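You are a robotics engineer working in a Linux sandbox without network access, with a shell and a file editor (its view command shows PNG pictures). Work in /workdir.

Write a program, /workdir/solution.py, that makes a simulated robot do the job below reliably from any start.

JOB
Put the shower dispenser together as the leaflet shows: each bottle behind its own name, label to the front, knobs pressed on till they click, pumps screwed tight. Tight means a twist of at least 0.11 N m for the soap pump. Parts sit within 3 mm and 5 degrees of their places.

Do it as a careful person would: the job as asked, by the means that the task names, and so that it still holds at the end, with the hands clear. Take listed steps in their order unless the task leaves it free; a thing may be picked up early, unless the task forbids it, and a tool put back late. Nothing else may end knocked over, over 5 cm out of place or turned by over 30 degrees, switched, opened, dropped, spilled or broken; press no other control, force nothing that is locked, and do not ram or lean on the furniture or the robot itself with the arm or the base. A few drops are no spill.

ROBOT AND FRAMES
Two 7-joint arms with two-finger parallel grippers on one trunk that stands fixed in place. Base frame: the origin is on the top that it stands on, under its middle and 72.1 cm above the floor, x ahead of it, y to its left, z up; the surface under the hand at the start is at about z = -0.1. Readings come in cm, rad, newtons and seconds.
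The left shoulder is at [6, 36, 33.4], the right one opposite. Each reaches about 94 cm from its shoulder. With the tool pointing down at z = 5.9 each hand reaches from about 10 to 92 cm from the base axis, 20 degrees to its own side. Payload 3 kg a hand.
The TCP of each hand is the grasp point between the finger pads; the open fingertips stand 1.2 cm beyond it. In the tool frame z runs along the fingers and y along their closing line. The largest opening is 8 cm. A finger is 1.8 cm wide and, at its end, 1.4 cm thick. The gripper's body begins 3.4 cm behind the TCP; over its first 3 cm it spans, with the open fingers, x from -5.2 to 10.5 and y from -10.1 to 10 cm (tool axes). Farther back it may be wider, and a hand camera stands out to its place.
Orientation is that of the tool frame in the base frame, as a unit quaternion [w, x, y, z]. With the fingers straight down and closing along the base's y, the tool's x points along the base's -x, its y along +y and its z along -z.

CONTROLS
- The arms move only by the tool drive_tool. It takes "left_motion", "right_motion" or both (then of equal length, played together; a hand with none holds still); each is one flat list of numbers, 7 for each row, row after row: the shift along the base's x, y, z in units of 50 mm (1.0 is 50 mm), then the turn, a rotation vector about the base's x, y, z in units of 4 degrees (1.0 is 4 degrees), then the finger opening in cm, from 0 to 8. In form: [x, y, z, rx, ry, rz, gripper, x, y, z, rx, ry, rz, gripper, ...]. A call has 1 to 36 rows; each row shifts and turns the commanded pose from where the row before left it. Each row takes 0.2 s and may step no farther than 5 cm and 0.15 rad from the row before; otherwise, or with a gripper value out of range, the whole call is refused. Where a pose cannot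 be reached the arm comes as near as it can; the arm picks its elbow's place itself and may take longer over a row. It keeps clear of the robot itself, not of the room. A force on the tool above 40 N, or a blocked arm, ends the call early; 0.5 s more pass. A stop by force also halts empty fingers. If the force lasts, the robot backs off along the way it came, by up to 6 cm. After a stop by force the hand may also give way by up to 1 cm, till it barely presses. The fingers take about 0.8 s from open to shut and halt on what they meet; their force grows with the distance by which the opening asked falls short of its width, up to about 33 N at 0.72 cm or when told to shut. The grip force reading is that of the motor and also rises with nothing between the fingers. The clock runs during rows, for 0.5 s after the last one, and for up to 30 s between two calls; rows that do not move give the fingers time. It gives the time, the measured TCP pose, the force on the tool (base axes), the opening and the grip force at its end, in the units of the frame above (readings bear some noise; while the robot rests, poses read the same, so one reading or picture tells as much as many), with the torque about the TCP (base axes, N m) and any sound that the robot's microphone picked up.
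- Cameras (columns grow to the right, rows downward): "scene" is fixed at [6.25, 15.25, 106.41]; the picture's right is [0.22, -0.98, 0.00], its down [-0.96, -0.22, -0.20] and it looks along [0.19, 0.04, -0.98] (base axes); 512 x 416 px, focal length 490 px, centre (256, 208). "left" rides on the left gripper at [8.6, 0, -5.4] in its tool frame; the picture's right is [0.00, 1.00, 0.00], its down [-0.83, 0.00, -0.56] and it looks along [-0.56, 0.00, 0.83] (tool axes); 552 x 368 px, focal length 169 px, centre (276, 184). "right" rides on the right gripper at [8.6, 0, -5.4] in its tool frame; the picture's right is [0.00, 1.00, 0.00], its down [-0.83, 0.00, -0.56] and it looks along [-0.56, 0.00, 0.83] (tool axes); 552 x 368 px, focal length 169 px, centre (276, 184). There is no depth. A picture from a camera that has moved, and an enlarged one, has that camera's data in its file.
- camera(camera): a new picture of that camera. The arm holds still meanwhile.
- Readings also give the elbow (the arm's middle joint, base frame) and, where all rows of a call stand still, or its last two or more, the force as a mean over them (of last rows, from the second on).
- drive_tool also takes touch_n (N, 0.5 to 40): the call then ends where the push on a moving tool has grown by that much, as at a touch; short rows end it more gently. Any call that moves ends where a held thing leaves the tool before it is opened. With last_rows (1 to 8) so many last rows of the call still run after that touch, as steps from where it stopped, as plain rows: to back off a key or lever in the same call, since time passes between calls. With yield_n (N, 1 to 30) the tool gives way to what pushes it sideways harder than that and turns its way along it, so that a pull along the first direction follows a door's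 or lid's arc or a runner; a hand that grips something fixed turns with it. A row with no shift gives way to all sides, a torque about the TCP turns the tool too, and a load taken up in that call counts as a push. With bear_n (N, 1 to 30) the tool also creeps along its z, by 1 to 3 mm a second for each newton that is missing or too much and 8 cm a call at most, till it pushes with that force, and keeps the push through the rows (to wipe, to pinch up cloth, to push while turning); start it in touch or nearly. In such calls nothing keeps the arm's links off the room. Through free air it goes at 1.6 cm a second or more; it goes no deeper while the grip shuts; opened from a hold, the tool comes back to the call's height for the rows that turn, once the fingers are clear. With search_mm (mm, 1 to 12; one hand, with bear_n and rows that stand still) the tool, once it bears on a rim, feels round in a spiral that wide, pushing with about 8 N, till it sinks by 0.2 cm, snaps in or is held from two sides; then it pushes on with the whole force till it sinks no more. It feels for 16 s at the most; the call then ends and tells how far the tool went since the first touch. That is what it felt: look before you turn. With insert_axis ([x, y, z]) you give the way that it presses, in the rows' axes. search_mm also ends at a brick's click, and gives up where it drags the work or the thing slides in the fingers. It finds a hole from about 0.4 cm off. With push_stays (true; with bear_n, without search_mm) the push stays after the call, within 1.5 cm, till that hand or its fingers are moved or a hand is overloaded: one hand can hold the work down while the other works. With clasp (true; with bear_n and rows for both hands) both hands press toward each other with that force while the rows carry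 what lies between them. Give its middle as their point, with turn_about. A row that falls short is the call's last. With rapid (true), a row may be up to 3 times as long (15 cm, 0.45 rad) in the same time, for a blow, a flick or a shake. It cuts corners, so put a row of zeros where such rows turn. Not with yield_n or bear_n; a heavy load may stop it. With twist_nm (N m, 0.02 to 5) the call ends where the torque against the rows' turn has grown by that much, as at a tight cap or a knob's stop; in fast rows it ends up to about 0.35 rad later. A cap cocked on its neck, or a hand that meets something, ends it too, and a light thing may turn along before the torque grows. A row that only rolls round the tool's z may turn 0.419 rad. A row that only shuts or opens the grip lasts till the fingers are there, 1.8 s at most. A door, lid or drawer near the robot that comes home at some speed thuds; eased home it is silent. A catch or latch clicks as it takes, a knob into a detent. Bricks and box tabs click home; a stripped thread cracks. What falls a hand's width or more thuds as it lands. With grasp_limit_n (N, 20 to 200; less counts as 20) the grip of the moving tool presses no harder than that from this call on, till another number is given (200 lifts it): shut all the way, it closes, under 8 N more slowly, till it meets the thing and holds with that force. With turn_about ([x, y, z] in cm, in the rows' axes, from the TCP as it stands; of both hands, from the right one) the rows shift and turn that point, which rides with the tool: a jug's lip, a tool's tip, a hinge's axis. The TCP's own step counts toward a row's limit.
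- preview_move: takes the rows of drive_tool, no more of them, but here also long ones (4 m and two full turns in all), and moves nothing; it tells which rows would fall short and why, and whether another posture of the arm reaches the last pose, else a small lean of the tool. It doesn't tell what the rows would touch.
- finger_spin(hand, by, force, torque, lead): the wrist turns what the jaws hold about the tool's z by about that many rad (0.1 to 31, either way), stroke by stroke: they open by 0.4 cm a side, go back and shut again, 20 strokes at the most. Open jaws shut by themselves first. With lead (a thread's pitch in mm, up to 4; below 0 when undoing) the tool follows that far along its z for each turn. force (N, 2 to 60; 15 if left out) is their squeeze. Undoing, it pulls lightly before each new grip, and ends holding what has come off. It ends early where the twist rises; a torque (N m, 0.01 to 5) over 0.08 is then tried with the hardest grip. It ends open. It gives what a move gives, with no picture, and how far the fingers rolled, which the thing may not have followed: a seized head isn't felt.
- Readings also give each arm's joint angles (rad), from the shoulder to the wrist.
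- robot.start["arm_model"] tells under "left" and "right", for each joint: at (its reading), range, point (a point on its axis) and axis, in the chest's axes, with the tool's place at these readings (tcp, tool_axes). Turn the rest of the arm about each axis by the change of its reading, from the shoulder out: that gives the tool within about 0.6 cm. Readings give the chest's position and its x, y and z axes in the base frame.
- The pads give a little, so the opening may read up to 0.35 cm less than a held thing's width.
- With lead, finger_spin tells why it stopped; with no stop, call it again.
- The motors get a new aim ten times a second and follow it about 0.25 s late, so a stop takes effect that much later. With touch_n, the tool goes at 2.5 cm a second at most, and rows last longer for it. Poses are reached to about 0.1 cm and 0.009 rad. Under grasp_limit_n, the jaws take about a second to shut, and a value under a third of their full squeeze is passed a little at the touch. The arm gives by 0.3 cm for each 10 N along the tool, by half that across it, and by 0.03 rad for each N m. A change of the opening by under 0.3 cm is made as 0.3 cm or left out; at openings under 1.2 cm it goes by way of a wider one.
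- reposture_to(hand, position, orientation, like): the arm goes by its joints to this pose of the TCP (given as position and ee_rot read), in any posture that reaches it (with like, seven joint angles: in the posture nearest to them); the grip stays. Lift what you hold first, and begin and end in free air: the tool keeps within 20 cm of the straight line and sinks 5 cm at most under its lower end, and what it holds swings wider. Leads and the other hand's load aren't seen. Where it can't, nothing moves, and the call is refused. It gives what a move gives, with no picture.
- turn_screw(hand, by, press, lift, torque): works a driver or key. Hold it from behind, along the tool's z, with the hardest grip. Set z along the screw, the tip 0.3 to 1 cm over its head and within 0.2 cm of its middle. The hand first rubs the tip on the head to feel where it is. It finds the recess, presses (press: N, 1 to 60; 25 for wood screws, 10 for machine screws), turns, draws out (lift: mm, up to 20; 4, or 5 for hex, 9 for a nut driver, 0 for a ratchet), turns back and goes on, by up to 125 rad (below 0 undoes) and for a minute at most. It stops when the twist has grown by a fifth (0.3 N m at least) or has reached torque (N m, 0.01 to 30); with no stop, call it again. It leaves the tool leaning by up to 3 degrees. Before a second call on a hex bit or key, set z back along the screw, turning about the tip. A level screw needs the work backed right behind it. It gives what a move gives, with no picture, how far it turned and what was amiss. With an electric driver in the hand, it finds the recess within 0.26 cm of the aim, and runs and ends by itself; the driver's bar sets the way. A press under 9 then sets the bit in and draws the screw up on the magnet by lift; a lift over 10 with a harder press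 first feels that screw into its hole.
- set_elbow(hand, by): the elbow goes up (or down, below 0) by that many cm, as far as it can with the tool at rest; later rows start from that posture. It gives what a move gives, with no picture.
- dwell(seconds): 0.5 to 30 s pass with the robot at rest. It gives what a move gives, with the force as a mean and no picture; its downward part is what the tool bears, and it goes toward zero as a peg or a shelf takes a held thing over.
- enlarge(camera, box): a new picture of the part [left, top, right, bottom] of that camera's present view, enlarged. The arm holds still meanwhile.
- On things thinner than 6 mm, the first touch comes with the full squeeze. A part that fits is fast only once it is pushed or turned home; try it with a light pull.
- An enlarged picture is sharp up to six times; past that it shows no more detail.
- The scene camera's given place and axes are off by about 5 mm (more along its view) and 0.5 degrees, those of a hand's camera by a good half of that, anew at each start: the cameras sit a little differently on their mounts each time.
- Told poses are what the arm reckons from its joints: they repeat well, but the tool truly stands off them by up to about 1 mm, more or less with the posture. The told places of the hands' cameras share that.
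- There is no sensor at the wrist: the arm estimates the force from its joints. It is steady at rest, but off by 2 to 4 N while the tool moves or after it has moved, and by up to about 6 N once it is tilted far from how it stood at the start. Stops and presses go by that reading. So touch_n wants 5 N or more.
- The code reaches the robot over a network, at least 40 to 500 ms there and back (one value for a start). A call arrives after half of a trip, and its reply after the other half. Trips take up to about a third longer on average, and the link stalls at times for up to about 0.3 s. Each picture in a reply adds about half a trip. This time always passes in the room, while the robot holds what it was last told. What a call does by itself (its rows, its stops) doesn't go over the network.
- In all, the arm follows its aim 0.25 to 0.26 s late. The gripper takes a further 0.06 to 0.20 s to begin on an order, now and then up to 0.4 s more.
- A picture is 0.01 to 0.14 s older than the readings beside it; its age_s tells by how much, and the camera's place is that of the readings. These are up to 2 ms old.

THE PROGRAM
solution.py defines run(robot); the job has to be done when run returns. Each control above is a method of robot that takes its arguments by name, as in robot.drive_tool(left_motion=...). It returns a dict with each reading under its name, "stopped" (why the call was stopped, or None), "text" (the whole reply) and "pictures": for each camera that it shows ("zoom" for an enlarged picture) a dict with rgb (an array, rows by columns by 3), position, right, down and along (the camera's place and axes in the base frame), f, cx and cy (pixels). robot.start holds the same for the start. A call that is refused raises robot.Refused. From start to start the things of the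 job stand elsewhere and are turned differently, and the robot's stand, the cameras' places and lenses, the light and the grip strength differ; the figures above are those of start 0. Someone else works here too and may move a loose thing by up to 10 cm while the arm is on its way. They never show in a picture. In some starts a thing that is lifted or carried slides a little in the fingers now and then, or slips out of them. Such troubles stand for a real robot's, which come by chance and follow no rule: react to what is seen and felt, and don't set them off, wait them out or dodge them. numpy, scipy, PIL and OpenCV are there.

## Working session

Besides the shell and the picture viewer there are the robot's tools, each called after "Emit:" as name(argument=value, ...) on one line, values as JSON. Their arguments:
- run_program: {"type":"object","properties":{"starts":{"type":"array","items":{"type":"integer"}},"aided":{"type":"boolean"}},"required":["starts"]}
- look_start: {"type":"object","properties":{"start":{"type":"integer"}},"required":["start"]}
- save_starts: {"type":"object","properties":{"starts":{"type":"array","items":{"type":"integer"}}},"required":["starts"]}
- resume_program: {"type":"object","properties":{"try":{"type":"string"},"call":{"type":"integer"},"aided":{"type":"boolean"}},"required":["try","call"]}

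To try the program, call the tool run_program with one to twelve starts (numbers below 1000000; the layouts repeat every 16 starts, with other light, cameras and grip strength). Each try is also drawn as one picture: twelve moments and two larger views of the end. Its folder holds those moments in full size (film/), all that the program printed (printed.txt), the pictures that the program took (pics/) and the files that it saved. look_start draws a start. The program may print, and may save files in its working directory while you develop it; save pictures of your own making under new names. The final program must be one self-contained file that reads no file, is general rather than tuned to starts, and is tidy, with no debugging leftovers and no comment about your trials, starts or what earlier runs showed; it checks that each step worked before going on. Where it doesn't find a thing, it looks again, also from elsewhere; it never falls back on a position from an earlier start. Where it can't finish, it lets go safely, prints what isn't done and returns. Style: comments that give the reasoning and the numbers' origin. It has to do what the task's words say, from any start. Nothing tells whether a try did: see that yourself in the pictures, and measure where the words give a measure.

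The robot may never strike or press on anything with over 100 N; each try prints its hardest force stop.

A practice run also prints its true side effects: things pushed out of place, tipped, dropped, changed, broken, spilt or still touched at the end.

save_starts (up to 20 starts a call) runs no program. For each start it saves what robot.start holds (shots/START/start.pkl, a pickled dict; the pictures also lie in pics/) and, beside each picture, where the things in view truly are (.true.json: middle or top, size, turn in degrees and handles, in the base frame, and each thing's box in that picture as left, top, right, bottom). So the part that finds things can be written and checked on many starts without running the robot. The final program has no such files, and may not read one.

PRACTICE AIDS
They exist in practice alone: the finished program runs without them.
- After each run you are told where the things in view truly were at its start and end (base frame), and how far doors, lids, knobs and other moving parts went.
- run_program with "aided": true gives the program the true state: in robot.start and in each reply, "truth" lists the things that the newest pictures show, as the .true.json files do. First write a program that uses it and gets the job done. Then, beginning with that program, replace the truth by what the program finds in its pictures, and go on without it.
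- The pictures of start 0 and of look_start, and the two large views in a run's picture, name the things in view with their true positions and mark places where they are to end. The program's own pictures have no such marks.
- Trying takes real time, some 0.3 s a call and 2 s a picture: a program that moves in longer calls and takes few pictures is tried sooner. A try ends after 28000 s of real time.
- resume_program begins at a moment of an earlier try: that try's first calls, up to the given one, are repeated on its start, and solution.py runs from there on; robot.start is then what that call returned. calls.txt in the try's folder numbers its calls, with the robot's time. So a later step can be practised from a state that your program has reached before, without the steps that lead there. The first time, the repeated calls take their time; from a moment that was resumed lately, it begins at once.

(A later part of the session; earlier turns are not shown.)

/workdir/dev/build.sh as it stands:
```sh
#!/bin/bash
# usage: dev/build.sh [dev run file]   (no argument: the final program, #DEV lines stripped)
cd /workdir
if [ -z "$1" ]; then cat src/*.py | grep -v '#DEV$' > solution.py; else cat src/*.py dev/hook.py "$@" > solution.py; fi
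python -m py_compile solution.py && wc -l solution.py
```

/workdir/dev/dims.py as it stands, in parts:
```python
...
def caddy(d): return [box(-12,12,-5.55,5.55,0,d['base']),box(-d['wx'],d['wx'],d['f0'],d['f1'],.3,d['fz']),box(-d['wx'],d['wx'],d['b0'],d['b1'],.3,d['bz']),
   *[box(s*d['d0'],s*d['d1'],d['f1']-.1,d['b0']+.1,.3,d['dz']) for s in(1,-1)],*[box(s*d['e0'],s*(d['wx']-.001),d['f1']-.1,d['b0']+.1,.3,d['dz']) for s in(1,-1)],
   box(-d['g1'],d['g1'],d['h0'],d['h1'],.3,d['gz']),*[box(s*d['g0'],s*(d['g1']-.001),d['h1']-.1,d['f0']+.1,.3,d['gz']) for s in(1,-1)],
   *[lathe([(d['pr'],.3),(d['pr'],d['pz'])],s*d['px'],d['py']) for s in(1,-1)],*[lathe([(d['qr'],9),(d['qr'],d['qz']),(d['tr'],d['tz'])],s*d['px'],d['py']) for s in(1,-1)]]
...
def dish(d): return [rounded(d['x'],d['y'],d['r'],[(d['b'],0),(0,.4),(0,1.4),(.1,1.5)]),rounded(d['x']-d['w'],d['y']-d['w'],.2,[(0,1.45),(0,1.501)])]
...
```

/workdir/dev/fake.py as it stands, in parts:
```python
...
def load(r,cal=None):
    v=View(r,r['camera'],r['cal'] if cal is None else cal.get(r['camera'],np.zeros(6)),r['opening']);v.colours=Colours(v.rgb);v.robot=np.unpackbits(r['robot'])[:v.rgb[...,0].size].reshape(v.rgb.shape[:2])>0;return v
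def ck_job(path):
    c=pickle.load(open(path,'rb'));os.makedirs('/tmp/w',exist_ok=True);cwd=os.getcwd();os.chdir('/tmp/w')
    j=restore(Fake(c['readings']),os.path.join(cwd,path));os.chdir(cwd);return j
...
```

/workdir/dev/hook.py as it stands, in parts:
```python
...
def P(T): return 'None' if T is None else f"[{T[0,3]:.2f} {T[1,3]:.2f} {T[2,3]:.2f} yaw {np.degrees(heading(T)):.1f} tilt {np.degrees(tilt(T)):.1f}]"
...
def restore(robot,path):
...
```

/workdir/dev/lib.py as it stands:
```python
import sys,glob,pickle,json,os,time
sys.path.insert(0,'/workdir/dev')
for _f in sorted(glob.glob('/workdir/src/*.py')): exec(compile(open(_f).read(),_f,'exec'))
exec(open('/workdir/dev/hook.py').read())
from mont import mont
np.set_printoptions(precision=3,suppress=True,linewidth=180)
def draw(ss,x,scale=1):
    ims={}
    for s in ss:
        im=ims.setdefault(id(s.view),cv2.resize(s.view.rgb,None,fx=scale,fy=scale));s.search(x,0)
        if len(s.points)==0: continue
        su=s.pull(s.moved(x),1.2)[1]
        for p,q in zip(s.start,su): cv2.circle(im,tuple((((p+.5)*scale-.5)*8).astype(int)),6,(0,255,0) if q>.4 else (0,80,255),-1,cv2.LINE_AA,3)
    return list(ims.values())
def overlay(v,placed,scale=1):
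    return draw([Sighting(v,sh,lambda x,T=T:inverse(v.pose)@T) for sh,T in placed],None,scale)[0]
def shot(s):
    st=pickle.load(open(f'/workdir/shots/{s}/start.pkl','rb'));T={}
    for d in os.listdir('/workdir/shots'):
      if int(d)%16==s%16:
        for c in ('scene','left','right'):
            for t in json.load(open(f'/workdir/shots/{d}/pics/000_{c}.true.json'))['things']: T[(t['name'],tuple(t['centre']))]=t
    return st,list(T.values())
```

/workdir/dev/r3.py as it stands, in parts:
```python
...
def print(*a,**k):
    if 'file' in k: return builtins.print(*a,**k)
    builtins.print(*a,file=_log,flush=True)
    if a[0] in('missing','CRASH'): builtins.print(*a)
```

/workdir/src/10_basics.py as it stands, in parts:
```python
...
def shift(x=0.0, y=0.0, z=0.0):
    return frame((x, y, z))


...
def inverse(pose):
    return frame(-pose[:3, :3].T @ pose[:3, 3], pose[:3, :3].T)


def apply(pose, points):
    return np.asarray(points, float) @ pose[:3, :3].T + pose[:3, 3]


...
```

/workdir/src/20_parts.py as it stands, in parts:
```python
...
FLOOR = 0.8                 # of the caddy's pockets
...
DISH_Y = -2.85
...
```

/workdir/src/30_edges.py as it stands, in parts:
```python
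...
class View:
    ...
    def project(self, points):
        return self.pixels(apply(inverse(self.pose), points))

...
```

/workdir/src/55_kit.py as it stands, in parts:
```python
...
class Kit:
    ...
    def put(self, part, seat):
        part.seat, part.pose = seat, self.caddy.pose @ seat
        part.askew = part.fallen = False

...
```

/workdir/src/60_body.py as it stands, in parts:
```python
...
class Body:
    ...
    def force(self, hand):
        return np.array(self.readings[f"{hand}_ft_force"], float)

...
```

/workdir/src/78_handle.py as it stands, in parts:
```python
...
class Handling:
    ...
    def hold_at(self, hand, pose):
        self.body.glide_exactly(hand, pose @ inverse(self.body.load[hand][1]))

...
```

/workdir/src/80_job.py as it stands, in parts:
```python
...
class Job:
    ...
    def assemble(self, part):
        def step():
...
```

```bash
cd /workdir; sed -n '/^50 /,/^102 /p' runs/035_start23/trace.txt | grep -v "dwell\|enlarge\|camera" | cut -c1-230; sed -n 3p runs/035_start23/log.txt
```

```text
52 115.6 drive_tool {'right_motion': ([-0.01, 0.08, 0.0, -0.33, 0.11, -0.63], 3, 1.7)} -> [19.46, -49.91, 2.85] F [0.3, -1.4, 0.7] M [0.01, 0.03, 0.05] w 1.67 0.0 
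53 117.3 drive_tool {'right_motion': ([-0.01, 0.05, -1.54, 0.23, -0.03, -0.15], 4, 1.7), 'touch_n': 7.0} -> [19.5, -49.85, 1.24] F [0.1, 0.5, 1.5] M [-0.1, 0.1, 0.25] w 1.67 0.1 
54 119.1 drive_tool {'right_motion': ([0.0, 0.0, 0.0, 0.0, 0.0, 0.0], 4, 0.0), 'grasp_limit_n': 30.0} -> [19.49, -49.87, 1.26] F [0.7, -0.2, 0.9] M [-0.09, 0.21, 0.2] w 0.2 26.4 
55 120.6 drive_tool {'right_motion': ([0.0, 0.0, 1.6, 0.0, 0.0, 0.0], 1, 0.0), 'touch_n': 12.0} -> [19.42, -49.83, 2.86] F [0.1, -1.6, -2.4] M [0.17, 0.12, -0.09] w 0.2 27.2 
56 122.4 drive_tool {'right_motion': ([-0.74, -8.73, 7.38, -4.33, 6.26, 5.17], 5, 0.0)} -> [18.67, -58.64, 10.3] F [1.4, -0.1, -0.5] M [-0.05, 0.22, -0.04] w 0.2 27.4 
57 125.0 drive_tool {'right_motion': ([-10.51, -12.09, 10.86, -30.79, -4.02, -6.45], 9, 0.0)} -> [8.2, -70.64, 21.16] F [1.2, 0.3, -1.9] M [-0.23, 0.29, -0.15] w 0.2 27.2 
   TRUTH drip dish [6.6, -68.2, 18.2] -97.0 35
58 126.4 drive_tool {'right_motion': ([0.9, -5.0, 4.72, -7.94, 7.66, -0.44], 3, 0.0)} -> [9.13, -75.73, 25.93] F [0.2, -1.7, -3.2] M [-0.24, 0.17, -0.11] w 0.2 27.0 
    60 reposture_to [-1.918, -0.232, 0.735, 2.548, 2.419, -0.363, -1.997] REFUSED it found no way there; nothing moved {'hand': 'right', 'position': [20.2, -72.63, 21.85], 'like': [-1.92, -0.23, 0.74, 2.55, 0.13, 0.99, -0.65]}
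    60 reposture_to [-1.918, -0.232, 0.735, 2.548, 2.419, -0.363, -1.997] REFUSED it found no way there; nothing moved {'hand': 'right', 'position': [22.29, -84.66, 28.65], 'like': [-1.92, -0.23, 0.74, 2.55, 1.27, 0.32, -1.32]}
61 131.5 reposture_to {'hand': 'right', 'position': [14.37, -83.94, 28.98], 'like': [-1.92, -0.23, 0.74, 2.55, 1.85, -0.02, -1.66]} -> [14.36, -83.95, 29.0] F [-1.3, -0.7, -2.4] M [-0.35, -0.11, 0.15] w 0.2 26.8 
62 133.4 reposture_to {'hand': 'right', 'position': [22.29, -84.66, 28.65], 'like': [-1.92, -0.23, 0.74, 2.55, 1.27, 0.32, -1.32]} -> [22.33, -84.65, 28.68] F [-1.7, -2.6, 1.8] M [0.13, -0.01, 0.37] w 0.2 27.0 
63 135.9 reposture_to {'hand': 'right', 'position': [20.2, -72.63, 21.85], 'like': [-1.92, -0.23, 0.74, 2.55, 0.13, 0.99, -0.65]} -> [20.21, -72.62, 21.86] F [-0.5, -2.2, -2.7] M [0.23, -0.06, 0.03] w 0.2 26.9 
   TRUTH drip dish [16.3, -71.8, 20.8] -38.0 6
64 140.4 reposture_to {'hand': 'right', 'position': [35.16, -19.83, 30.66], 'like': [0.19, -0.54, 0.32, 2.61, 0.1, 1.25, -0.7]} -> [35.18, -19.79, 30.64] F [1.1, -1.0, -0.7] M [0.08, 0.22, 0.01] w 0.2 26.5 
   TRUTH drip dish [35.2, -23.7, 29.6] 63.0 5
65 142.0 reposture_to {'hand': 'right', 'position': [30.23, -11.79, 21.06], 'like': [0.55, -0.3, 0.23, 2.69, 0.13, 0.99, -0.65]} -> [30.2, -11.74, 21.02] F [1.1, -0.3, -1.4] M [0.05, 0.22, 0.08] w 0.2 27.1 
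   TRUTH drip dish [30.8, -15.6, 19.7] 75.0 10
66 None preview_move {'right_motion': ([0.03, -0.05, 0.04, -0.06, 0.19, 0.11], 16, 0.0)} -> None F None M None w None None every row is in reach
67 150.1 drive_tool {'right_motion': ([-0.87, -8.75, -14.87, 0.29, -9.82, 7.33], 8, 0.0), 'touch_n': 12.0} -> [29.35, -20.48, 6.19] F [0.9, 1.6, -0.2] M [-0.13, 0.09, 0.19] w 0.2 27.3 
   TRUTH drip dish [30.7, -24.2, 5.0] 82.0 0
68 154.9 drive_tool {'right_motion': ([-4.95, 0.69, 1.49, 0.0, 0.0, 0.0], 7, 0.0)} -> [24.37, -19.79, 7.62] F [1.3, -0.1, -0.7] M [0.03, 0.17, 0.02] w 0.2 27.5 
71 159.1 drive_tool {'right_motion': ([4.97, -0.68, -1.42, -0.01, -0.16, 0.01], 7, 0.0)} -> [29.37, -20.47, 6.32] F [0.3, 0.0, 0.3] M [-0.29, 0.01, 0.1] w 0.2 27.0 
74 162.5 drive_tool {'right_motion': ([-0.35, 0.14, -0.56, -0.2, -0.06, -0.33], 3, 0.0)} -> [28.99, -20.36, 5.71] F [1.6, -0.2, 0.3] M [-0.04, 0.24, 0.14] w 0.2 26.3 
75 163.9 drive_tool {'right_motion': ([0.0, 0.02, 0.04, -0.19, -0.03, 0.08], 3, 0.0)} -> [28.97, -20.36, 5.7] F [1.6, -0.1, 0.6] M [0.02, 0.19, 0.17] w 0.2 27.1 
76 165.4 drive_tool {'right_motion': ([0.02, 0.02, 0.05, -0.16, 0.46, 0.11], 3, 0.0)} -> [28.99, -20.35, 5.78] F [1.0, -0.7, -1.3] M [-0.09, 0.19, -0.08] w 0.2 26.8 
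77 168.5 drive_tool {'right_motion': ([0.0, 0.0, -3.09, 0.0, 0.0, 0.0], 11, 0.0), 'touch_n': 7.0} -> [28.98, -20.32, 2.72] F [0.0, 0.3, 0.7] M [-0.17, 0.14, 0.24] w 0.2 27.0 
78 169.9 drive_tool {'right_motion': ([0.43, -0.08, -0.02, 0.2, -0.14, 0.08], 3, 0.0)} -> [29.48, -20.39, 2.7] F [-0.5, -0.8, -0.2] M [-0.18, -0.01, 0.01] w 0.2 26.3 
79 171.4 drive_tool {'right_motion': ([-0.07, -0.01, -0.0, 0.2, -0.17, -0.33], 3, 0.0)} -> [29.38, -20.36, 2.67] F [0.7, 1.1, -0.2] M [-0.27, 0.11, 0.02] w 0.2 27.2 
80 172.8 drive_tool {'right_motion': ([0.03, -0.04, 0.03, -0.36, -0.01, 0.15], 3, 0.0)} -> [29.44, -20.49, 2.66] F [-0.8, 1.5, 0.0] M [-0.24, 0.08, 0.11] w 0.2 27.0 
81 174.4 drive_tool {'right_motion': ([0.0, 0.0, -1.14, 0.0, 0.0, 0.0], 4, 0.0), 'touch_n': 7.0} -> [29.45, -20.49, 2.37] F [-0.2, 0.5, 0.3] M [-0.21, 0.06, 0.14] w 0.2 27.3 stopped in row 4 (right hand): the force on the tool cha
82 175.4 drive_tool {'right_motion': ([0.0, 0.0, 0.4, 0.0, 0.0, 0.0], 1, 0.0)} -> [29.35, -20.47, 2.7] F [1.1, 0.5, -1.4] M [-0.03, 0.12, 0.07] w 0.2 26.9 
83 176.8 drive_tool {'right_motion': ([-0.08, 0.09, 0.08, 0.31, 0.27, 0.21], 3, 0.0)} -> [29.38, -20.35, 2.81] F [-0.3, 0.4, -1.1] M [-0.03, 0.02, 0.06] w 0.2 27.0 
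84 178.3 drive_tool {'right_motion': ([-0.11, -0.03, -0.03, 0.11, -0.24, -0.32], 3, 0.0)} -> [29.2, -20.44, 2.85] F [0.4, -0.6, -0.2] M [-0.08, 0.17, -0.05] w 0.2 26.9 
85 179.7 drive_tool {'right_motion': ([0.07, 0.06, -0.07, -0.09, 0.38, 0.12], 3, 0.0)} -> [29.23, -20.36, 2.78] F [0.7, -0.7, 1.3] M [-0.37, 0.25, 0.06] w 0.2 27.2 
86 181.2 drive_tool {'right_motion': ([0.0, 0.0, -1.24, 0.0, 0.0, 0.0], 5, 0.0), 'touch_n': 7.0} -> [29.24, -20.4, 2.52] F [-0.3, -0.4, 1.3] M [-0.04, 0.28, 0.09] w 0.2 26.8 stopped in row 3 (right hand): the force on the tool cha
87 182.2 drive_tool {'right_motion': ([0.0, 0.0, 0.4, 0.0, 0.0, 0.0], 1, 0.0)} -> [29.26, -20.32, 2.88] F [-0.2, -0.9, -2.2] M [-0.17, 0.11, -0.12] w 0.2 27.1 
88 183.7 drive_tool {'right_motion': ([0.29, -0.1, 0.04, -0.29, -0.1, 0.16], 3, 0.0)} -> [29.52, -20.41, 2.95] F [-3.6, -0.5, -2.6] M [-0.06, 0.02, -0.06] w 0.2 26.9 
89 185.1 drive_tool {'right_motion': ([0.03, -0.01, -0.03, 0.18, -0.32, -0.16], 3, 0.0)} -> [29.52, -20.41, 2.93] F [-5.1, 0.1, -1.7] M [-0.05, -0.01, -0.01] w 0.2 27.0 
90 186.6 drive_tool {'right_motion': ([0.03, -0.01, -0.01, 0.21, -0.0, -0.26], 3, 0.0)} -> [29.52, -20.42, 2.9] F [-4.2, 1.3, -1.9] M [-0.23, -0.01, 0.04] w 0.2 27.1 
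91 188.1 drive_tool {'right_motion': ([0.0, 0.0, -1.34, 0.0, 0.0, 0.0], 5, 0.0), 'touch_n': 7.0} -> [29.51, -20.41, 2.46] F [-3.5, -1.1, 1.1] M [0.12, 0.09, 0.04] w 0.2 26.4 stopped in row 3 (right hand): the force on the tool cha
92 189.1 drive_tool {'right_motion': ([0.0, 0.0, 0.4, 0.0, 0.0, 0.0], 1, 0.0)} -> [29.49, -20.47, 2.85] F [-4.2, 1.6, -2.7] M [-0.21, 0.06, -0.07] w 0.2 26.7 
93 190.6 drive_tool {'right_motion': ([-0.06, 0.21, -0.01, -0.2, -0.02, 0.15], 3, 0.0)} -> [29.51, -20.22, 2.84] F [-2.9, 1.3, 0.2] M [-0.06, 0.05, 0.02] w 0.2 27.0 
94 192.1 drive_tool {'right_motion': ([-0.08, -0.04, -0.0, -0.18, 0.13, 0.06], 3, 0.0)} -> [29.5, -20.32, 2.86] F [-0.6, -0.4, -1.1] M [0.04, -0.02, 0.06] w 0.2 27.1 
95 193.5 drive_tool {'right_motion': ([-0.07, 0.06, -0.02, 0.29, -0.06, 0.07], 3, 0.0)} -> [29.41, -20.18, 2.85] F [0.6, -0.3, 0.1] M [0.03, 0.08, 0.08] w 0.2 26.9 
96 195.3 drive_tool {'right_motion': ([0.0, 0.0, -1.29, 0.0, 0.0, 0.0], 5, 0.0), 'touch_n': 7.0} -> [29.41, -20.19, 2.37] F [-0.3, -1.6, -1.0] M [0.03, -0.02, 0.28] w 0.2 27.1 stopped in row 5 (right hand): the force on the tool c
97 196.3 drive_tool {'right_motion': ([0.0, 0.0, 0.4, 0.0, 0.0, 0.0], 1, 0.0)} -> [29.39, -20.27, 2.73] F [1.7, -0.2, -0.9] M [-0.08, 0.2, 0.11] w 0.2 26.9 
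98 197.8 drive_tool {'right_motion': ([-0.0, -0.27, -0.0, -0.12, -0.11, 0.16], 3, 0.0)} -> [29.43, -20.47, 2.8] F [1.6, 0.7, -2.2] M [-0.23, 0.18, 0.04] w 0.2 26.8 
99 199.2 drive_tool {'right_motion': ([-0.04, -0.07, -0.07, 0.09, 0.49, -0.29], 3, 0.0)} -> [29.38, -20.58, 2.68] F [-0.2, 0.0, -1.3] M [-0.18, 0.15, 0.13] w 0.2 26.6 
100 200.7 drive_tool {'right_motion': ([0.01, 0.04, 0.05, -0.11, 0.05, 0.14], 3, 0.0)} -> [29.38, -20.58, 2.68] F [-0.3, 0.2, -1.3] M [-0.19, 0.14, 0.14] w 0.2 27.7 
101 202.2 drive_tool {'right_motion': ([0.0, 0.0, -1.13, 0.0, 0.0, 0.0], 4, 0.0), 'touch_n': 7.0} -> [29.38, -20.6, 2.32] F [0.3, -0.3, 0.7] M [-0.16, 0.14, 0.22] w 0.2 27.0 stopped in row 4 (right hand): the force on the tool cha
102 203.3 drive_tool {'right_motion': ([0.0, 0.0, 0.4, 0.0, 0.0, 0.0], 1, 0.0)} -> [29.41, -20.55, 2.73] F [0.8, 0.2, -1.2] M [-0.21, 0.19, -0.04] w 0.2 26.9 
cal 0.7360226300195227 {'left': array([-0.19,  0.33,  0.34,  0.19,  0.04, -0.12]), 'right': array([-0.06, -0.07, -0.72,  0.26,  0.32,  0.17]), 'scene': array([0., 0., 0., 0., 0., 0.])} [33.50 -24.79 -0.51 yaw -98.1 tilt 0.0]
```

```bash
cd /workdir; for d in runs/031_* runs/033_start2[126] runs/034_* runs/035_*; do echo "$d | $(grep -m1 'TRUTH dispenser' $d/trace.txt | cut -c25-) | $(grep -m1 'TRUTH drip' $d/trace.txt| cut -c19-) | $(grep 'TRUTH drip' $d/trace.txt | tail -1| cut -c19-) | $(sed -n '/checkpoint 0 /,/checkpoint 1 /p' $d/log.txt | grep lowered | tail -1 | cut -c11-) | $(grep 'seat drip' $d/log.txt | tail -1 | cut -c18-)"; done; cat src/20_parts.py
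```

```text
runs/031_start1 |  [37.7, 24.5, 5.5] -68.0 0 |  [22.1, 9.9, 0.3] -81.0 0 |  [35.0, 23.4, 5.2] -68.0 0 |  [0.04 0.06 -0.02 yaw -0.1 tilt 0.3] [-3.3 -0.4  0.9] True |  [0.01 0.05 0.01 yaw -0.1 tilt 0.0] 0.73 [-0.31 0.36 1.03 yaw -2.1 tilt 6.4] 0.76
runs/031_start10 |  [39.2, -21.3, 5.2] -67.0 0 |  [17.7, -44.0, 0.0] -101.0 0 |  [36.4, -22.2, 4.8] 113.0 1 |  [0.18 -0.21 -0.02 yaw -0.3 tilt 0.8] [ 0.1  0.4 -0.1] True |  [-0.05 -0.16 -0.02 yaw -0.0 tilt 0.0] 0.67 [-0.02 -0.11 -0.11 yaw 0.4 tilt 1.4] 0.66
runs/031_start11 |  [35.6, -16.7, 5.9] -96.0 0 |  [18.8, -31.8, 0.6] -110.0 0 |  [32.7, -16.5, 5.7] -96.0 1 |  [-0.02 0.04 -0.08 yaw -0.0 tilt 0.1] [-1.4 -1.3  3.8] True |  [-0.01 0.02 -0.01 yaw -0.0 tilt 0.0] 0.68 [-0.00 0.20 0.85 yaw 1.6 tilt 5.7] 0.71
runs/031_start14 |  [30.4, -16.5, 5.2] -78.0 0 |  [24.1, -45.7, -0.1] -69.0 0 |  [27.6, -17.1, 4.7] 102.0 1 |  [0.03 0.05 0.14 yaw 0.4 tilt 0.2] [-2.3  1.8  1.2] True |  [-0.03 -0.04 -0.00 yaw 0.1 tilt 0.0] 0.69 [-0.17 -0.27 1.12 yaw 1.9 tilt 6.3] 0.72
runs/031_start16 |  [39.4, 28.3, 5.4] -102.0 0 |  [16.3, 7.1, 0.2] -77.0 0 |  [36.5, 28.9, 5.1] 78.0 0 |  [-0.13 -0.05 0.21 yaw 0.1 tilt 0.9] [-2.3  0.1  1. ] True |  [-0.04 0.01 0.01 yaw -0.2 tilt 0.0] 0.64 [-0.06 -0.22 0.90 yaw -1.3 tilt 3.7] 0.7
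runs/031_start17 |  [37.7, 24.5, 5.5] -68.0 0 |  [22.1, 9.9, 0.2] -81.0 0 |  [35.1, 23.4, 5.0] -68.0 2 |  [0.04 0.04 -0.01 yaw -0.1 tilt 0.2] [ 0.3 -2.6  2. ] True |  [-0.00 0.07 0.00 yaw -0.1 tilt 0.0] 0.7 [-0.35 0.40 1.08 yaw -2.2 tilt 6.3] 0.76
runs/031_start19 |  [39.1, -25.3, 5.3] -94.0 0 |  [23.6, -50.3, 0.0] -57.0 0 |  [36.3, -25.1, 4.8] 86.0 1 |  [-0.02 -0.03 0.06 yaw -0.1 tilt 0.1] [-1.  -0.7  0.5] True |  [-0.02 -0.02 -0.01 yaw -0.0 tilt 0.0] 0.71 [-0.14 -0.23 1.03 yaw 1.7 tilt 6.0] 0.71
runs/031_start4 |  [39.7, -20.9, 6.0] -63.0 0 |  [21.3, -45.5, 0.7] -73.0 0 |  [41.6, -20.0, 17.2] 116.0 1 |  [0.02 -0.00 0.10 yaw -0.2 tilt 0.3] [ 0.1  0.3 -0.2] True |  [-0.01 -0.06 -0.01 yaw -0.2 tilt 0.0] 0.67 [0.19 -0.25 0.78 yaw 2.0 tilt 6.5] 0.64
runs/031_start5 |  [29.7, -21.5, 5.9] -74.0 0 |  [20.1, -53.7, 0.6] -96.0 0 |  [31.7, -20.9, 17.5] 106.0 1 |  [-0.02 -0.04 0.01 yaw 0.1 tilt 0.3] [ 1.3 -0.9  0.6] True |  [-0.06 -0.13 -0.00 yaw -0.0 tilt 0.0] 0.68 [-0.17 -0.30 1.19 yaw 2.0 tilt 7.9] 0.69
runs/031_start6 |  [36.9, -14.2, 5.8] -105.0 0 |  [24.1, -42.4, 0.5] -68.0 0 |  [34.1, -13.5, 5.5] 76.0 1 |  [-0.02 -0.02 -0.06 yaw -0.0 tilt 0.2] [-0.2  0.8  0.9] True |  [-0.01 -0.03 -0.01 yaw 0.0 tilt 0.0] 0.66 [-0.01 -0.16 0.79 yaw -1.6 tilt 5.7] 0.71
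runs/031_start7 |  [33.5, -24.8, 5.2] -98.0 0 |  [17.9, -46.3, -0.1] -94.0 0 |  [30.7, -24.4, 4.8] 82.0 1 |  [0.02 -0.03 -0.07 yaw -0.0 tilt 0.2] [-2.9  0.1  1.6] True |  [-0.03 -0.05 -0.00 yaw 0.1 tilt 0.0] 0.74 [-0.36 -0.38 1.05 yaw 2.1 tilt 6.3] 0.76
runs/031_start9 |  [26.9, -14.1, 5.6] -53.0 0 |  [33.3, -41.6, 0.3] -73.0 0 |  [24.7, -15.9, 5.4] -53.0 0 |  [-0.12 0.01 0.09 yaw -0.1 tilt 0.7] [ 0.3  1.2 -0.4] True |  [-0.26 -0.03 -0.00 yaw 0.3 tilt 0.0] 0.66 [-0.20 0.19 0.95 yaw 1.2 tilt 3.9] 0.72
runs/033_start21 |  [29.7, -21.5, 5.9] -74.0 0 |  [20.1, -53.7, 0.6] -96.0 0 |  [26.9, -22.3, 5.1] 107.0 1 |  [0.04 0.04 0.10 yaw 0.1 tilt 0.1] [1.  0.7 1.7] True |  [-0.09 -0.12 -0.00 yaw 0.1 tilt 0.0] 0.68 [-0.18 -0.18 1.03 yaw 2.1 tilt 9.0] 0.72
runs/033_start22 |  [36.9, -14.2, 5.5] -105.0 0 |  [24.1, -42.4, 0.3] -68.0 0 |  [34.0, -13.6, 5.1] 75.0 1 |  [-0.03 0.00 0.01 yaw -0.3 tilt 0.1] [ 0.6 -0.3 -0.4] True |  [-0.05 0.04 -0.01 yaw -0.2 tilt 0.0] 0.7 [-0.01 0.20 0.85 yaw 1.4 tilt 6.1] 0.7
runs/033_start26 |  [39.2, -21.3, 5.6] -67.0 0 |  [17.7, -44.0, 0.4] -101.0 0 |  [36.6, -22.5, 5.2] 113.0 1 |  [0.02 -0.07 0.14 yaw -0.3 tilt 1.1] [ 1.7 -1.4 -1.7] True |  [0.18 -0.06 0.03 yaw 0.0 tilt 0.0] 0.64 [0.39 -0.23 0.88 yaw 1.3 tilt 5.6] 0.62
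runs/034_start20 |  [39.7, -20.9, 5.9] -63.0 0 |  [21.3, -45.5, 0.7] -73.0 0 |  [37.3, -22.2, 5.6] 117.0 0 |  [0.03 -0.00 -0.10 yaw -0.2 tilt 0.1] [-0.7  0.4  0. ] True |  [0.04 -0.17 -0.01 yaw -0.3 tilt 0.0] 0.69 [-0.10 -0.25 0.45 yaw -2.2 tilt 6.5] 0.63
runs/034_start25 |  [26.9, -14.1, 5.5] -53.0 0 |  [33.3, -41.6, 0.3] -73.0 0 |  [24.6, -15.9, 5.2] -53.0 0 |  [-0.09 -0.05 0.20 yaw 0.1 tilt 0.5] [-1.   0.3  1.6] True |  [-0.18 -0.02 0.01 yaw 0.4 tilt 0.0] 0.64 [-0.11 0.32 1.18 yaw 1.6 tilt 4.1] 0.72
runs/035_start18 |  [40.7, -19.9, 5.2] -82.0 0 |  [29.3, -40.5, -0.1] -75.0 0 |  [37.9, -20.6, 4.9] 99.0 0 |  [0.05 0.03 0.21 yaw 0.2 tilt 0.6] [ 1.3 -0.9  0.8] True |  [0.24 0.03 0.00 yaw 0.2 tilt 0.0] 0.63 [0.21 -0.19 0.90 yaw 1.2 tilt 3.4] 0.72
runs/035_start23 |  [33.5, -24.8, 5.3] -98.0 0 |  [17.9, -46.3, 0.1] -94.0 0 |  [55.5, 23.7, 1.3] 142.0 8 |  [0.02 0.06 0.08 yaw -0.1 tilt 0.3] [2.  2.6 0.2] True | 
runs/035_start24 |  [40.2, -17.0, 6.0] -62.0 0 |  [25.0, -39.6, 0.7] -99.0 0 |  [37.7, -18.1, 5.6] 118.0 0 |  [0.10 -0.04 0.08 yaw -0.0 tilt 0.1] [ 0.  -0.4  0.9] True |  [-0.03 -0.10 -0.01 yaw -0.1 tilt 0.0] 0.67 [-0.04 -0.18 0.89 yaw 1.7 tilt 7.4] 0.71
runs/035_start28 |  [38.9, -13.1, 5.5] -110.0 0 |  [19.8, -33.3, 0.2] -58.0 0 |  [20.1, -26.7, 0.2] -58.0 0 |  | 
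runs/035_start29 |  [32.2, -19.0, 5.8] -80.0 0 |  [21.5, -50.3, 0.5] -104.0 0 |  [29.4, -19.5, 5.2] 101.0 0 |  [-0.02 0.01 0.25 yaw 0.1 tilt 0.2] [ 1.4 -1.6  0.4] True |  [-0.05 -0.10 -0.01 yaw 0.0 tilt 0.0] 0.69 [0.12 -0.23 0.60 yaw 2.5 tilt 7.5] 0.63
runs/035_start31 |  [42.8, -18.6, 5.0] -58.0 0 |  [23.1, -40.3, -0.2] -88.0 0 |  [40.3, -20.0, 4.4] 122.0 3 |  [0.05 0.06 -0.07 yaw -0.0 tilt 0.1] [-0.9 -1.6  1.5] True |  [0.03 -0.04 -0.01 yaw -0.1 tilt 0.0] 0.67 [0.02 -0.18 0.75 yaw -1.8 tilt 6.1] 0.72
runs/035_start36 |  [39.7, -20.9, 5.4] -63.0 0 |  [21.3, -45.5, 0.1] -73.0 0 |  [37.3, -22.1, 5.1] 117.0 0 |  [0.04 0.01 0.10 yaw 0.1 tilt 0.4] [-0.2 -0.8  0.7] True |  [0.15 -0.04 0.04 yaw 0.5 tilt 0.0] 0.61 [-0.17 -0.25 0.66 yaw -3.1 tilt 8.9] 0.65
runs/035_start37 |  [29.7, -21.5, 5.2] -74.0 0 |  [20.1, -53.7, -0.1] -96.0 0 |  [31.7, -20.8, 17.0] 107.0 0 |  [0.04 -0.02 0.17 yaw 0.1 tilt 0.5] [ 0.  -1.7  1.7] True |  [-0.09 -0.09 0.01 yaw -0.3 tilt 0.0] 0.66 [-0.26 -0.47 1.54 yaw 2.2 tilt 8.4] 0.68
runs/035_start38 |  [36.9, -14.2, 6.0] -105.0 0 |  [24.1, -42.4, 0.7] -68.0 0 |  [34.0, -13.8, 5.1] 76.0 7 |  [0.10 -0.02 -0.07 yaw -0.1 tilt 0.4] [0.4 1.6 2.2] True |  [-0.04 -0.11 -0.02 yaw -0.2 tilt 0.0] 0.69 [-0.05 -0.25 0.82 yaw 1.4 tilt 6.6] 0.68
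runs/035_start39 |  [33.5, -24.8, 5.5] -98.0 0 |  [17.9, -46.3, 0.2] -94.0 0 |  [30.9, -24.4, 5.0] 82.0 0 |  [-0.03 -0.02 0.06 yaw -0.3 tilt 0.3] [0.9 1.3 0.8] True |  [0.03 0.07 0.00 yaw 0.1 tilt 0.0] 0.73 [0.35 0.41 1.07 yaw 2.1 tilt 6.3] 0.75
runs/035_start41 |  [26.9, -14.1, 5.9] -53.0 0 |  [33.3, -41.6, 0.7] -73.0 0 |  [24.5, -16.0, 5.6] -53.0 0 |  [-0.07 -0.02 0.15 yaw -0.2 tilt 0.8] [-0.9 -0.6  2.5] True |  [-0.12 0.02 0.01 yaw 0.3 tilt 0.0] 0.68 [-0.05 0.29 1.14 yaw 1.3 tilt 4.7] 0.71
runs/035_start42 |  [39.2, -21.3, 5.6] -67.0 0 |  [17.7, -44.0, 0.4] -101.0 0 |  [41.3, -20.8, 17.4] 113.0 2 |  [-0.05 0.02 0.10 yaw 0.1 tilt 0.4] [-0.5  1.2  0.5] True |  [-0.15 0.08 0.01 yaw 0.3 tilt 0.0] 0.65 [-0.40 0.43 1.15 yaw 2.2 tilt 5.7] 0.64
# ---------------------------------------------------------------------------
# The parts. Sizes (cm) are measured from calibrated close-up pictures.
# A part's origin is under its middle, x runs along it and -y is its front.
# ---------------------------------------------------------------------------

FLOOR = 0.8                 # of the caddy's pockets
ROW_Y = 2.25                # the line of pockets and posts
PITCH = 6.8                 # from pocket to pocket
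POST_X = 10.8
SHOULDER = 9.8              # of the seated bottles: the bar lies on it
BAR_THICK = 0.8
BAR_REST = 0.9              # height of the wooden rest that the bar comes on
BOTTLE_HIGH = 11.9
KNOB_HIGH = 2.0
FINGERTIP = 1.2             # beyond the grasp point
DISH_Y = -2.85
RIB_PITCH = 1.58            # of the ribs in the dish
RACK_HIGH = 9.4             # the pumps' collars stand on the rack's top
PUMP_TOP = 4.5              # above the collar's lower rim, which is the pump's origin
TUBE = 8.8                  # below it
THREAD_TOP = 11.5           # height of the collar's rim in the caddy where the thread takes it
LEAD = 0.3                  # of the thread, per turn
THREAD = 4 * np.pi          # it is two turns long, so the nozzle ends as it was set on

CADDY = Shape([
    box(-12, 12, -5.55, 5.55, 0, 0.55),
    box(-9.8, 9.8, -0.77, -0.43, 0.3, 4.1),
    box(-9.8, 9.8, 4.95, 5.25, 0.3, 4.75),
    box(-9.7, 9.7, -5.15, -4.95, 0.3, 1.0),
    *[solid for s in (1, -1) for solid in (
        box(s * 2.7, s * 4.1, -0.5, 5.0, 0.3, 3.45),
        box(s * 9.5, s * 9.79, -0.5, 5.0, 0.3, 3.45),
        box(s * 9.5, s * 9.69, -5.0, -0.6, 0.3, 1.0),
        lathe([(0.6, 0.3), (0.6, 9.7)], s * POST_X, ROW_Y, 20),
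        lathe([(0.4, 9), (0.4, 11.65), (0.26, 11.95)], s * POST_X, ROW_Y, 20))]], 0.5)
# Openings are drawn as thin lids, which gives their rims as edges.
DISH = Shape([rounded(9.4, 2.0, 0.5, [(0.2, 0), (0, 0.4), (0, 1.4), (0.1, 1.5)]),
              rounded(9.08, 1.68, 0.2, [(0, 1.45), (0, 1.501)])])
BOTTLE = Shape([rounded(2.6, 2.6, 0.5, [(0.49, 0), (0.25, 0.07), (0.07, 0.25), (0, 0.5),
                                        (0, 8.5), (0.07, 8.75), (0.25, 8.93), (0.49, 9)]),
                lathe([(1.2, 8.5), (1.2, 11.8), (1.1, BOTTLE_HIGH)]),
                lathe([(0.89, 11.85), (0.89, BOTTLE_HIGH + 0.001)])], 0.25)
BAR = Shape([box(-12, 12, -2, 2, 0, BAR_THICK),
             *[lathe([(r, 0.75), (r, BAR_THICK + 0.001)], x)
               for x, r in ((-POST_X, 0.46), (-PITCH, 1.29), (0, 1.29), (PITCH, 1.29), (POST_X, 0.46))]])
KNOB = Shape([lathe([(0.95, 0), (0.95, 1.55), (0.8, 1.83), (0.4, KNOB_HIGH)]),
              lathe([(0.42, -0.001), (0.42, 0.05)])], 0.12)
PUMP = Shape([lathe([(1.6, 0), (1.6, 1.8), (1.42, 2.1)]),
              lathe([(0.44, 1), (0.44, 3.6)]),
              lathe([(1.15, 3.3), (1.15, 4.4), (1.06, PUMP_TOP)]),
              box(-0.39, 0.39, -3.58, -0.5, 3.75, 4.3),
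              lathe([(0.25, -TUBE), (0.25, 1)], sides=12),
              lathe([(0.48, -1.8), (0.48, 1)], sides=12)], 0.2)
NOZZLE = Shape(PUMP.solids[3:4], 0.2)
RACK_HOLES = [(x, 0, RACK_HIGH) for x in (-7, 0, 7)]
RACK = Shape([box(-10.5, 10.5, -2.1, 2.1, 8.5, RACK_HIGH),
              box(-10.49, -9.5, -2.09, 2.09, 0, 9), box(9.5, 10.49, -2.09, 2.09, 0, 9),
              *[lathe([(0.58, z - 0.05), (0.58, z + 0.001)], x) for x, _, z in RACK_HOLES]], 0.4)
LEAFLET_LEAN = shift(0, -9.65, 0.15) @ spin(x=rad(-30))
LEAFLET = Shape([apply(LEAFLET_LEAN, box(-21, 21, 0, 0.2, 0, 30.4))], 1.5)
LEAFLET_BERTH = Shape([box(-23, 23, -0.8, 2, 0, 32)], 30)      # it is only seen from afar, so it gets more room

# One finger, from its pad's face (y = 0) outward, in tool axes: dark pad, metal tip, shank.
FINGER = Shape([np.array([(s * x, y, z) for s in (1, -1) for x, y, z in corners]) for corners in (
    ((0.88, 0, -0.54), (1.09, 0.83, -0.71), (0.88, 0, 0.8), (0.7, 0, 1.11), (0.4, 0, 1.21),
     (1.09, 0.83, 0.74), (0.85, 0.83, 1.0)),
    ((1.08, 0.8, -0.7), (1.08, 1.29, -0.7), (1.08, 0.8, 0.74), (1.08, 1.29, 0.64), (0.85, 1.25, 0.95)),
    ((1.07, 0.69, -0.72), (1.07, 1.43, -0.72), (1.07, 1.85, -2.6), (1.07, 2.6, -2.6),
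     (1.07, 1.85, -3.7), (1.07, 2.6, -3.7)))], 0.08)
PALM = Shape([box(-2.2, 2.2, -30, 30, -9, -3.55)], 9)
```

```bash
cd /workdir
grep "checkpoint 0" runs/035_start24/log.txt; sed -n 36,44p runs/035_start24/calls.txt | cut -c1-150; sed -n '/^3[89] /p;/^4[0-2] /p' runs/035_start24/trace.txt | cut -c1-120
cat > dev/r1.py <<'EOF'
def run(robot):
    j=restore(robot,'/workdir/runs/035_start24/ck_0.pkl');b=j.body;H=j.handling;k=j.kit
    def tr():
        return [(t['centre'],t['yaw'],t.get('tilt'),t.get('foot_top_z')) for t in b.readings['truth'] if 'dish' in t['name'] or 'caddy' in t['name']]
    def lay_in(hand,dish,seat):
        C=k.caddy.pose;G=C@seat
        def rep(tag): builtins.print(tag,P(inverse(C@shift(0,DISH_Y,FLOOR))@dish.pose),b.force(hand)@C[:3,:3],bool(b.readings['stopped']),tr())
        builtins.print(P(inverse(b.load[hand][1])),P(seat),[t for t in b.readings['truth'] if 'dish' in t['name']])
        at=lambda x,y,z:H.hold_at(hand,C@shift(x,y,z)@seat)
        def push(x,y,z,f=5.,sp=.3): b.step(hand,C[:3,:3]@(x,y,z),speed=sp,touch_n=f);rep(f'push {x} {y} {z}')
        at(0,-.6,3.7);at(0,-.6,1.0);push(0,0,-1.2)
        at(0,-.6,0.9);push(0,1,0)
        at(0,0,.9);at(.35,0,.9);push(0,0,-1.2)
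        push(-.8,0,0);push(0,0,-.7)
        for _ in range(2):
            push(.6,0,0);push(-.6,0,0);push(0,.6,0);push(0,-.6,0)
        push(0,0,-.5)
        push(.6,0,0,12.);push(0,-.6,0,12.)
        k.put(dish,seat)
    j.fitting.lay_in=lay_in
    j.assemble(k.dish)
EOF
dev/build.sh dev/r1.py
```

```text
checkpoint 0 call 39
36 58.4 s enlarge
37 58.8 s enlarge
38 59.2 s enlarge
39 59.6 s camera
40 72.3 s reposture_to
41 75.1 s reposture_to
42 75.4 s preview_move
43 79.8 s reposture_to
44 80.0 s preview_move
38 None enlarge {'camera': 'right', 'box': [120, 208, 259, 301]} -> None F None M None w None None 
39 None camera {'camera': 'right'} -> None F None M None w None None 
40 72.3 reposture_to {'hand': 'right', 'position': [54.87, -53.79, 34.0], 'like': [-0.35, -0.09, 0.0, 2.15, 0.0, 1.08, 0
41 75.1 reposture_to {'hand': 'left', 'position': [31.86, -20.69, 21.5], 'like': [0.41, 0.41, 0.69, 2.0, 0.33, 0.74, -0.
42 None preview_move {'left_motion': ([0.04, 0.05, 0.02, -0.09, -0.04, 0.01], 24, 8.0)} -> None F None M None w None Non
2839 solution.py
```

Emit:
resume_program(try="035_start24", call=39, aided=true)

```text
start 24: the program ran to its end; ended at 227 s after 80 calls; force stops 0; side effects: none; picture: runs/036_start24/film.png
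truly, at the start (base frame, cm): dispenser caddy middle [40.2, -17.0, 6.0], turned -62.0 degrees; drip dish middle [25.0, -39.6, 0.7], turned -99.0 degrees; shampoo bottle middle [14.1, 10.0, 5.9], turned -45.0 degrees; conditioner bottle middle [28.1, 12.0, 5.9], turned -112.0 degrees; body wash bottle middle [20.8, -5.3, 5.9], turned -48.0 degrees; locking bar middle [37.4, 12.0, 1.3], turned -86.0 degrees; lock knob middle [33.9, -34.9, 1.0], turned -89.0 degrees; lock knob middle [32.4, -46.9, 1.0], turned -60.0 degrees; soap pump middle [40.9, -37.9, 7.2], turned -86.0 degrees; soap pump middle [41.4, -44.9, 7.2], turned -86.0 degrees; soap pump middle [41.8, -51.9, 7.2], turned -86.0 degrees; leaflet middle [61.7, -17.3, 13.3], turned -86.0 degrees
truly, at the end (base frame, cm): dispenser caddy middle [40.2, -17.0, 6.0], turned -62.0 degrees; drip dish middle [37.7, -18.4, 1.5], turned 118.0 degrees; shampoo bottle middle [14.1, 10.0, 5.9], turned -45.0 degrees; conditioner bottle middle [28.1, 12.0, 5.9], turned -112.0 degrees; body wash bottle middle [20.8, -5.3, 5.9], turned -48.0 degrees; locking bar middle [37.4, 12.0, 1.3], turned -86.0 degrees; lock knob middle [33.9, -34.9, 1.0], turned -89.0 degrees; lock knob middle [32.4, -46.9, 1.0], turned -60.0 degrees; soap pump middle [40.9, -37.9, 7.2], turned -86.0 degrees; soap pump middle [41.4, -44.9, 7.2], turned -86.0 degrees; soap pump middle [41.8, -51.9, 7.2], turned -86.0 degrees; leaflet middle [61.7, -17.3, 13.3], turned -86.0 degrees
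, 2.0], 118.0, 0, [1.3, 2.8])]
push 0 1 0 [-0.01 -0.06 0.88 yaw 0.1 tilt 0.3] [-0.33 -0.84 -1.  ] True [([40.2, -17.0, 6.0], -62.0, 0, [0.0, 12.0]), ([37.8, -18.2, 2.4], 118.0, 0, [1.6, 3.2])]
push 0 0 -1.2 [0.42 -0.07 0.75 yaw 0.1 tilt 0.3] [ 1.6 -0.4  0.3] True [([40.2, -17.0, 6.0], -62.0, 0, [0.0, 12.0]), ([38.0, -18.6, 2.3], 118.0, 0, [1.5, 3.1])]
push -0.8 0 0 [-0.38 -0.15 0.71 yaw -0.0 tilt 0.2] [ 1.29 -0.12 -0.8 ] False [([40.2, -17.0, 6.0], -62.0, 0, [0.0, 12.0]), ([37.5, -17.9, 2.2], 118.0, 0, [1.5, 3.0])]
push 0 0 -0.7 [-0.40 -0.09 0.27 yaw -0.1 tilt 0.6] [ 2.09 -0.54 -1.2 ] True [([40.2, -17.0, 6.0], -62.0, 0, [0.0, 12.0]), ([37.6, -17.9, 1.8], 118.0, 2, [0.8, 2.8])]
push 0.6 0 0 [0.11 -0.07 0.24 yaw -0.1 tilt 0.6] [ 0.46 -1.26  0.4 ] True [([40.2, -17.0, 6.0], -62.0, 0, [0.0, 12.0]), ([37.8, -18.3, 1.8], 118.0, 1, [0.8, 2.8])]
push -0.6 0 0 [-0.07 -0.10 0.31 yaw -0.1 tilt 0.6] [ 0.67 -0.02  0.2 ] True [([40.2, -17.0, 6.0], -62.0, 0, [0.0, 12.0]), ([37.7, -18.2, 1.8], 118.0, 1, [0.9, 2.8])]
push 0 0.6 0 [-0.06 -0.07 0.25 yaw -0.1 tilt 0.4] [ 0.21 -0.45 -0.5 ] True [([40.2, -17.0, 6.0], -62.0, 0, [0.0, 12.0]), ([37.8, -18.2, 1.8], 118.0, 1, [0.8, 2.7])]
push 0 -0.6 0 [-0.04 -0.27 0.21 yaw 0.1 tilt 0.4] [-0.19  1.35 -1.  ] True [([40.2, -17.0, 6.0], -62.0, 0, [0.0, 12.0]), ([37.6, -18.3, 1.8], 118.0, 1, [0.8, 2.7])]
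push 0.6 0 0 [0.12 -0.24 0.23 yaw -0.1 tilt 0.4] [-0.87  0.92 -0.9 ] True [([40.2, -17.0, 6.0], -62.0, 0, [0.0, 12.0]), ([37.7, -18.4, 1.8], 118.0, 1, [0.8, 2.7])]
push -0.6 0 0 [-0.05 -0.26 0.28 yaw -0.0 tilt 0.2] [ 0.87  0.78 -1.4 ] True [([40.2, -17.0, 6.0], -62.0, 0, [0.0, 12.0]), ([37.6, -18.3, 1.8], 118.0, 1, [0.9, 2.7])]
push 0 0.6 0 [-0.03 -0.07 0.23 yaw -0.0 tilt 0.2] [-0.64 -0.57 -0.6 ] True [([40.2, -17.0, 6.0], -62.0, 0, [0.0, 12.0]), ([37.8, -18.2, 1.8], 118.0, 1, [0.9, 2.7])]
push 0 -0.6 0 [-0.05 -0.26 0.30 yaw 0.1 tilt 0.2] [-0.52  0.51 -0.6 ] True [([40.2, -17.0, 6.0], -62.0, 0, [0.0, 12.0]), ([37.6, -18.3, 1.8], 118.0, 1, [0.9, 2.7])]
push 0 0 -0.5 [0.02 -0.25 0.00 yaw -0.0 tilt 0.4] [ 0.19 -1.35  1.1 ] True [([40.2, -17.0, 6.0], -62.0, 0, [0.0, 12.0]), ([37.6, -18.3, 1.5], 118.0, 0, [0.8, 2.3])]
push 0.6 0 0 [0.07 -0.26 0.02 yaw 0.1 tilt 0.4] [ 0.24 -1.26  1.  ] True [([40.2, -17.0, 6.0], -62.0, 0, [0.0, 12.0]), ([37.7, -18.4, 1.6], 118.0, 0, [0.8, 2.3])]
push 0 -0.6 0 [0.07 -0.28 0.05 yaw 0.3 tilt 0.8] [-0.12  9.35  0.6 ] False [([40.2, -17.0, 6.0], -62.0, 0, [0.0, 12.0]), ([37.7, -18.4, 1.6], 118.0, 1, [0.8, 2.4])]
```

```bash
cd /workdir; head -3 runs/036_start24/printed.txt | cut -c1-600; cd dev; python - <<'EOF'
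from fake import *
j=ck_job('../runs/035_start24/ck_0.pkl')
f,vs,ar=pickle.load(open('../runs/035_start24/cal.pkl','rb'))
ims=[]
for r in vs:
    v=load(r,j.eyes.mount_error);C=j.kit.caddy.pose
    S=3;im=cv2.resize(np.uint8(255*(v.rgb/255.)**.45),None,fx=S,fy=S,interpolation=cv2.INTER_CUBIC)
    for z,c in((1.0,(0,255,0)),(1.5,(255,0,0))):
        for x,y in ((9.7,-5.15),(-9.7,-5.15),(9.5,-4.95),(-9.5,-4.95),(9.5,-.77),(-9.5,-.77),(0,-5.15),(0,-4.95)):
            p=v.project(apply(C,[(x,y,z)]))[0];cv2.circle(im,tuple(((p+.5)*S-.5).astype(int)),2,c,-1)
    ims.append(im[...,::-1])
cv2.imwrite('/tmp/a.png',ims[1]);cv2.imwrite('/tmp/b.png',ims[2])
EOF
```

```text
[0.08 -1.86 1.83 yaw 179.8 tilt 163.0] [0.00 -2.85 0.80 yaw 0.0 tilt 0.0] [{'name': 'drip dish', 'centre': [37.6, -18.1, 5.5], 'size': [18.8, 4.0, 1.5], 'yaw': 118.0, 'tilt': 0, 'foot_top_z': [4.7, 6.3]}]
push 0 0 -1.2 [-0.05 -0.57 0.52 yaw 0.1 tilt 0.3] [ 0.32 -1.31  0.8 ] True [([40.2, -17.0, 6.0], -62.0, 0, [0.0, 12.0]), ([37.3, -18.4, 2.0], 118.0, 0, [1.3, 2.8])]
push 0 1 0 [-0.01 -0.06 0.88 yaw 0.1 tilt 0.3] [-0.33 -0.84 -1.  ] True [([40.2, -17.0, 6.0], -62.0, 0, [0.0, 12.0]), ([37.8, -18.2, 2.4], 118.0, 0, [1.6, 3.2])]
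```

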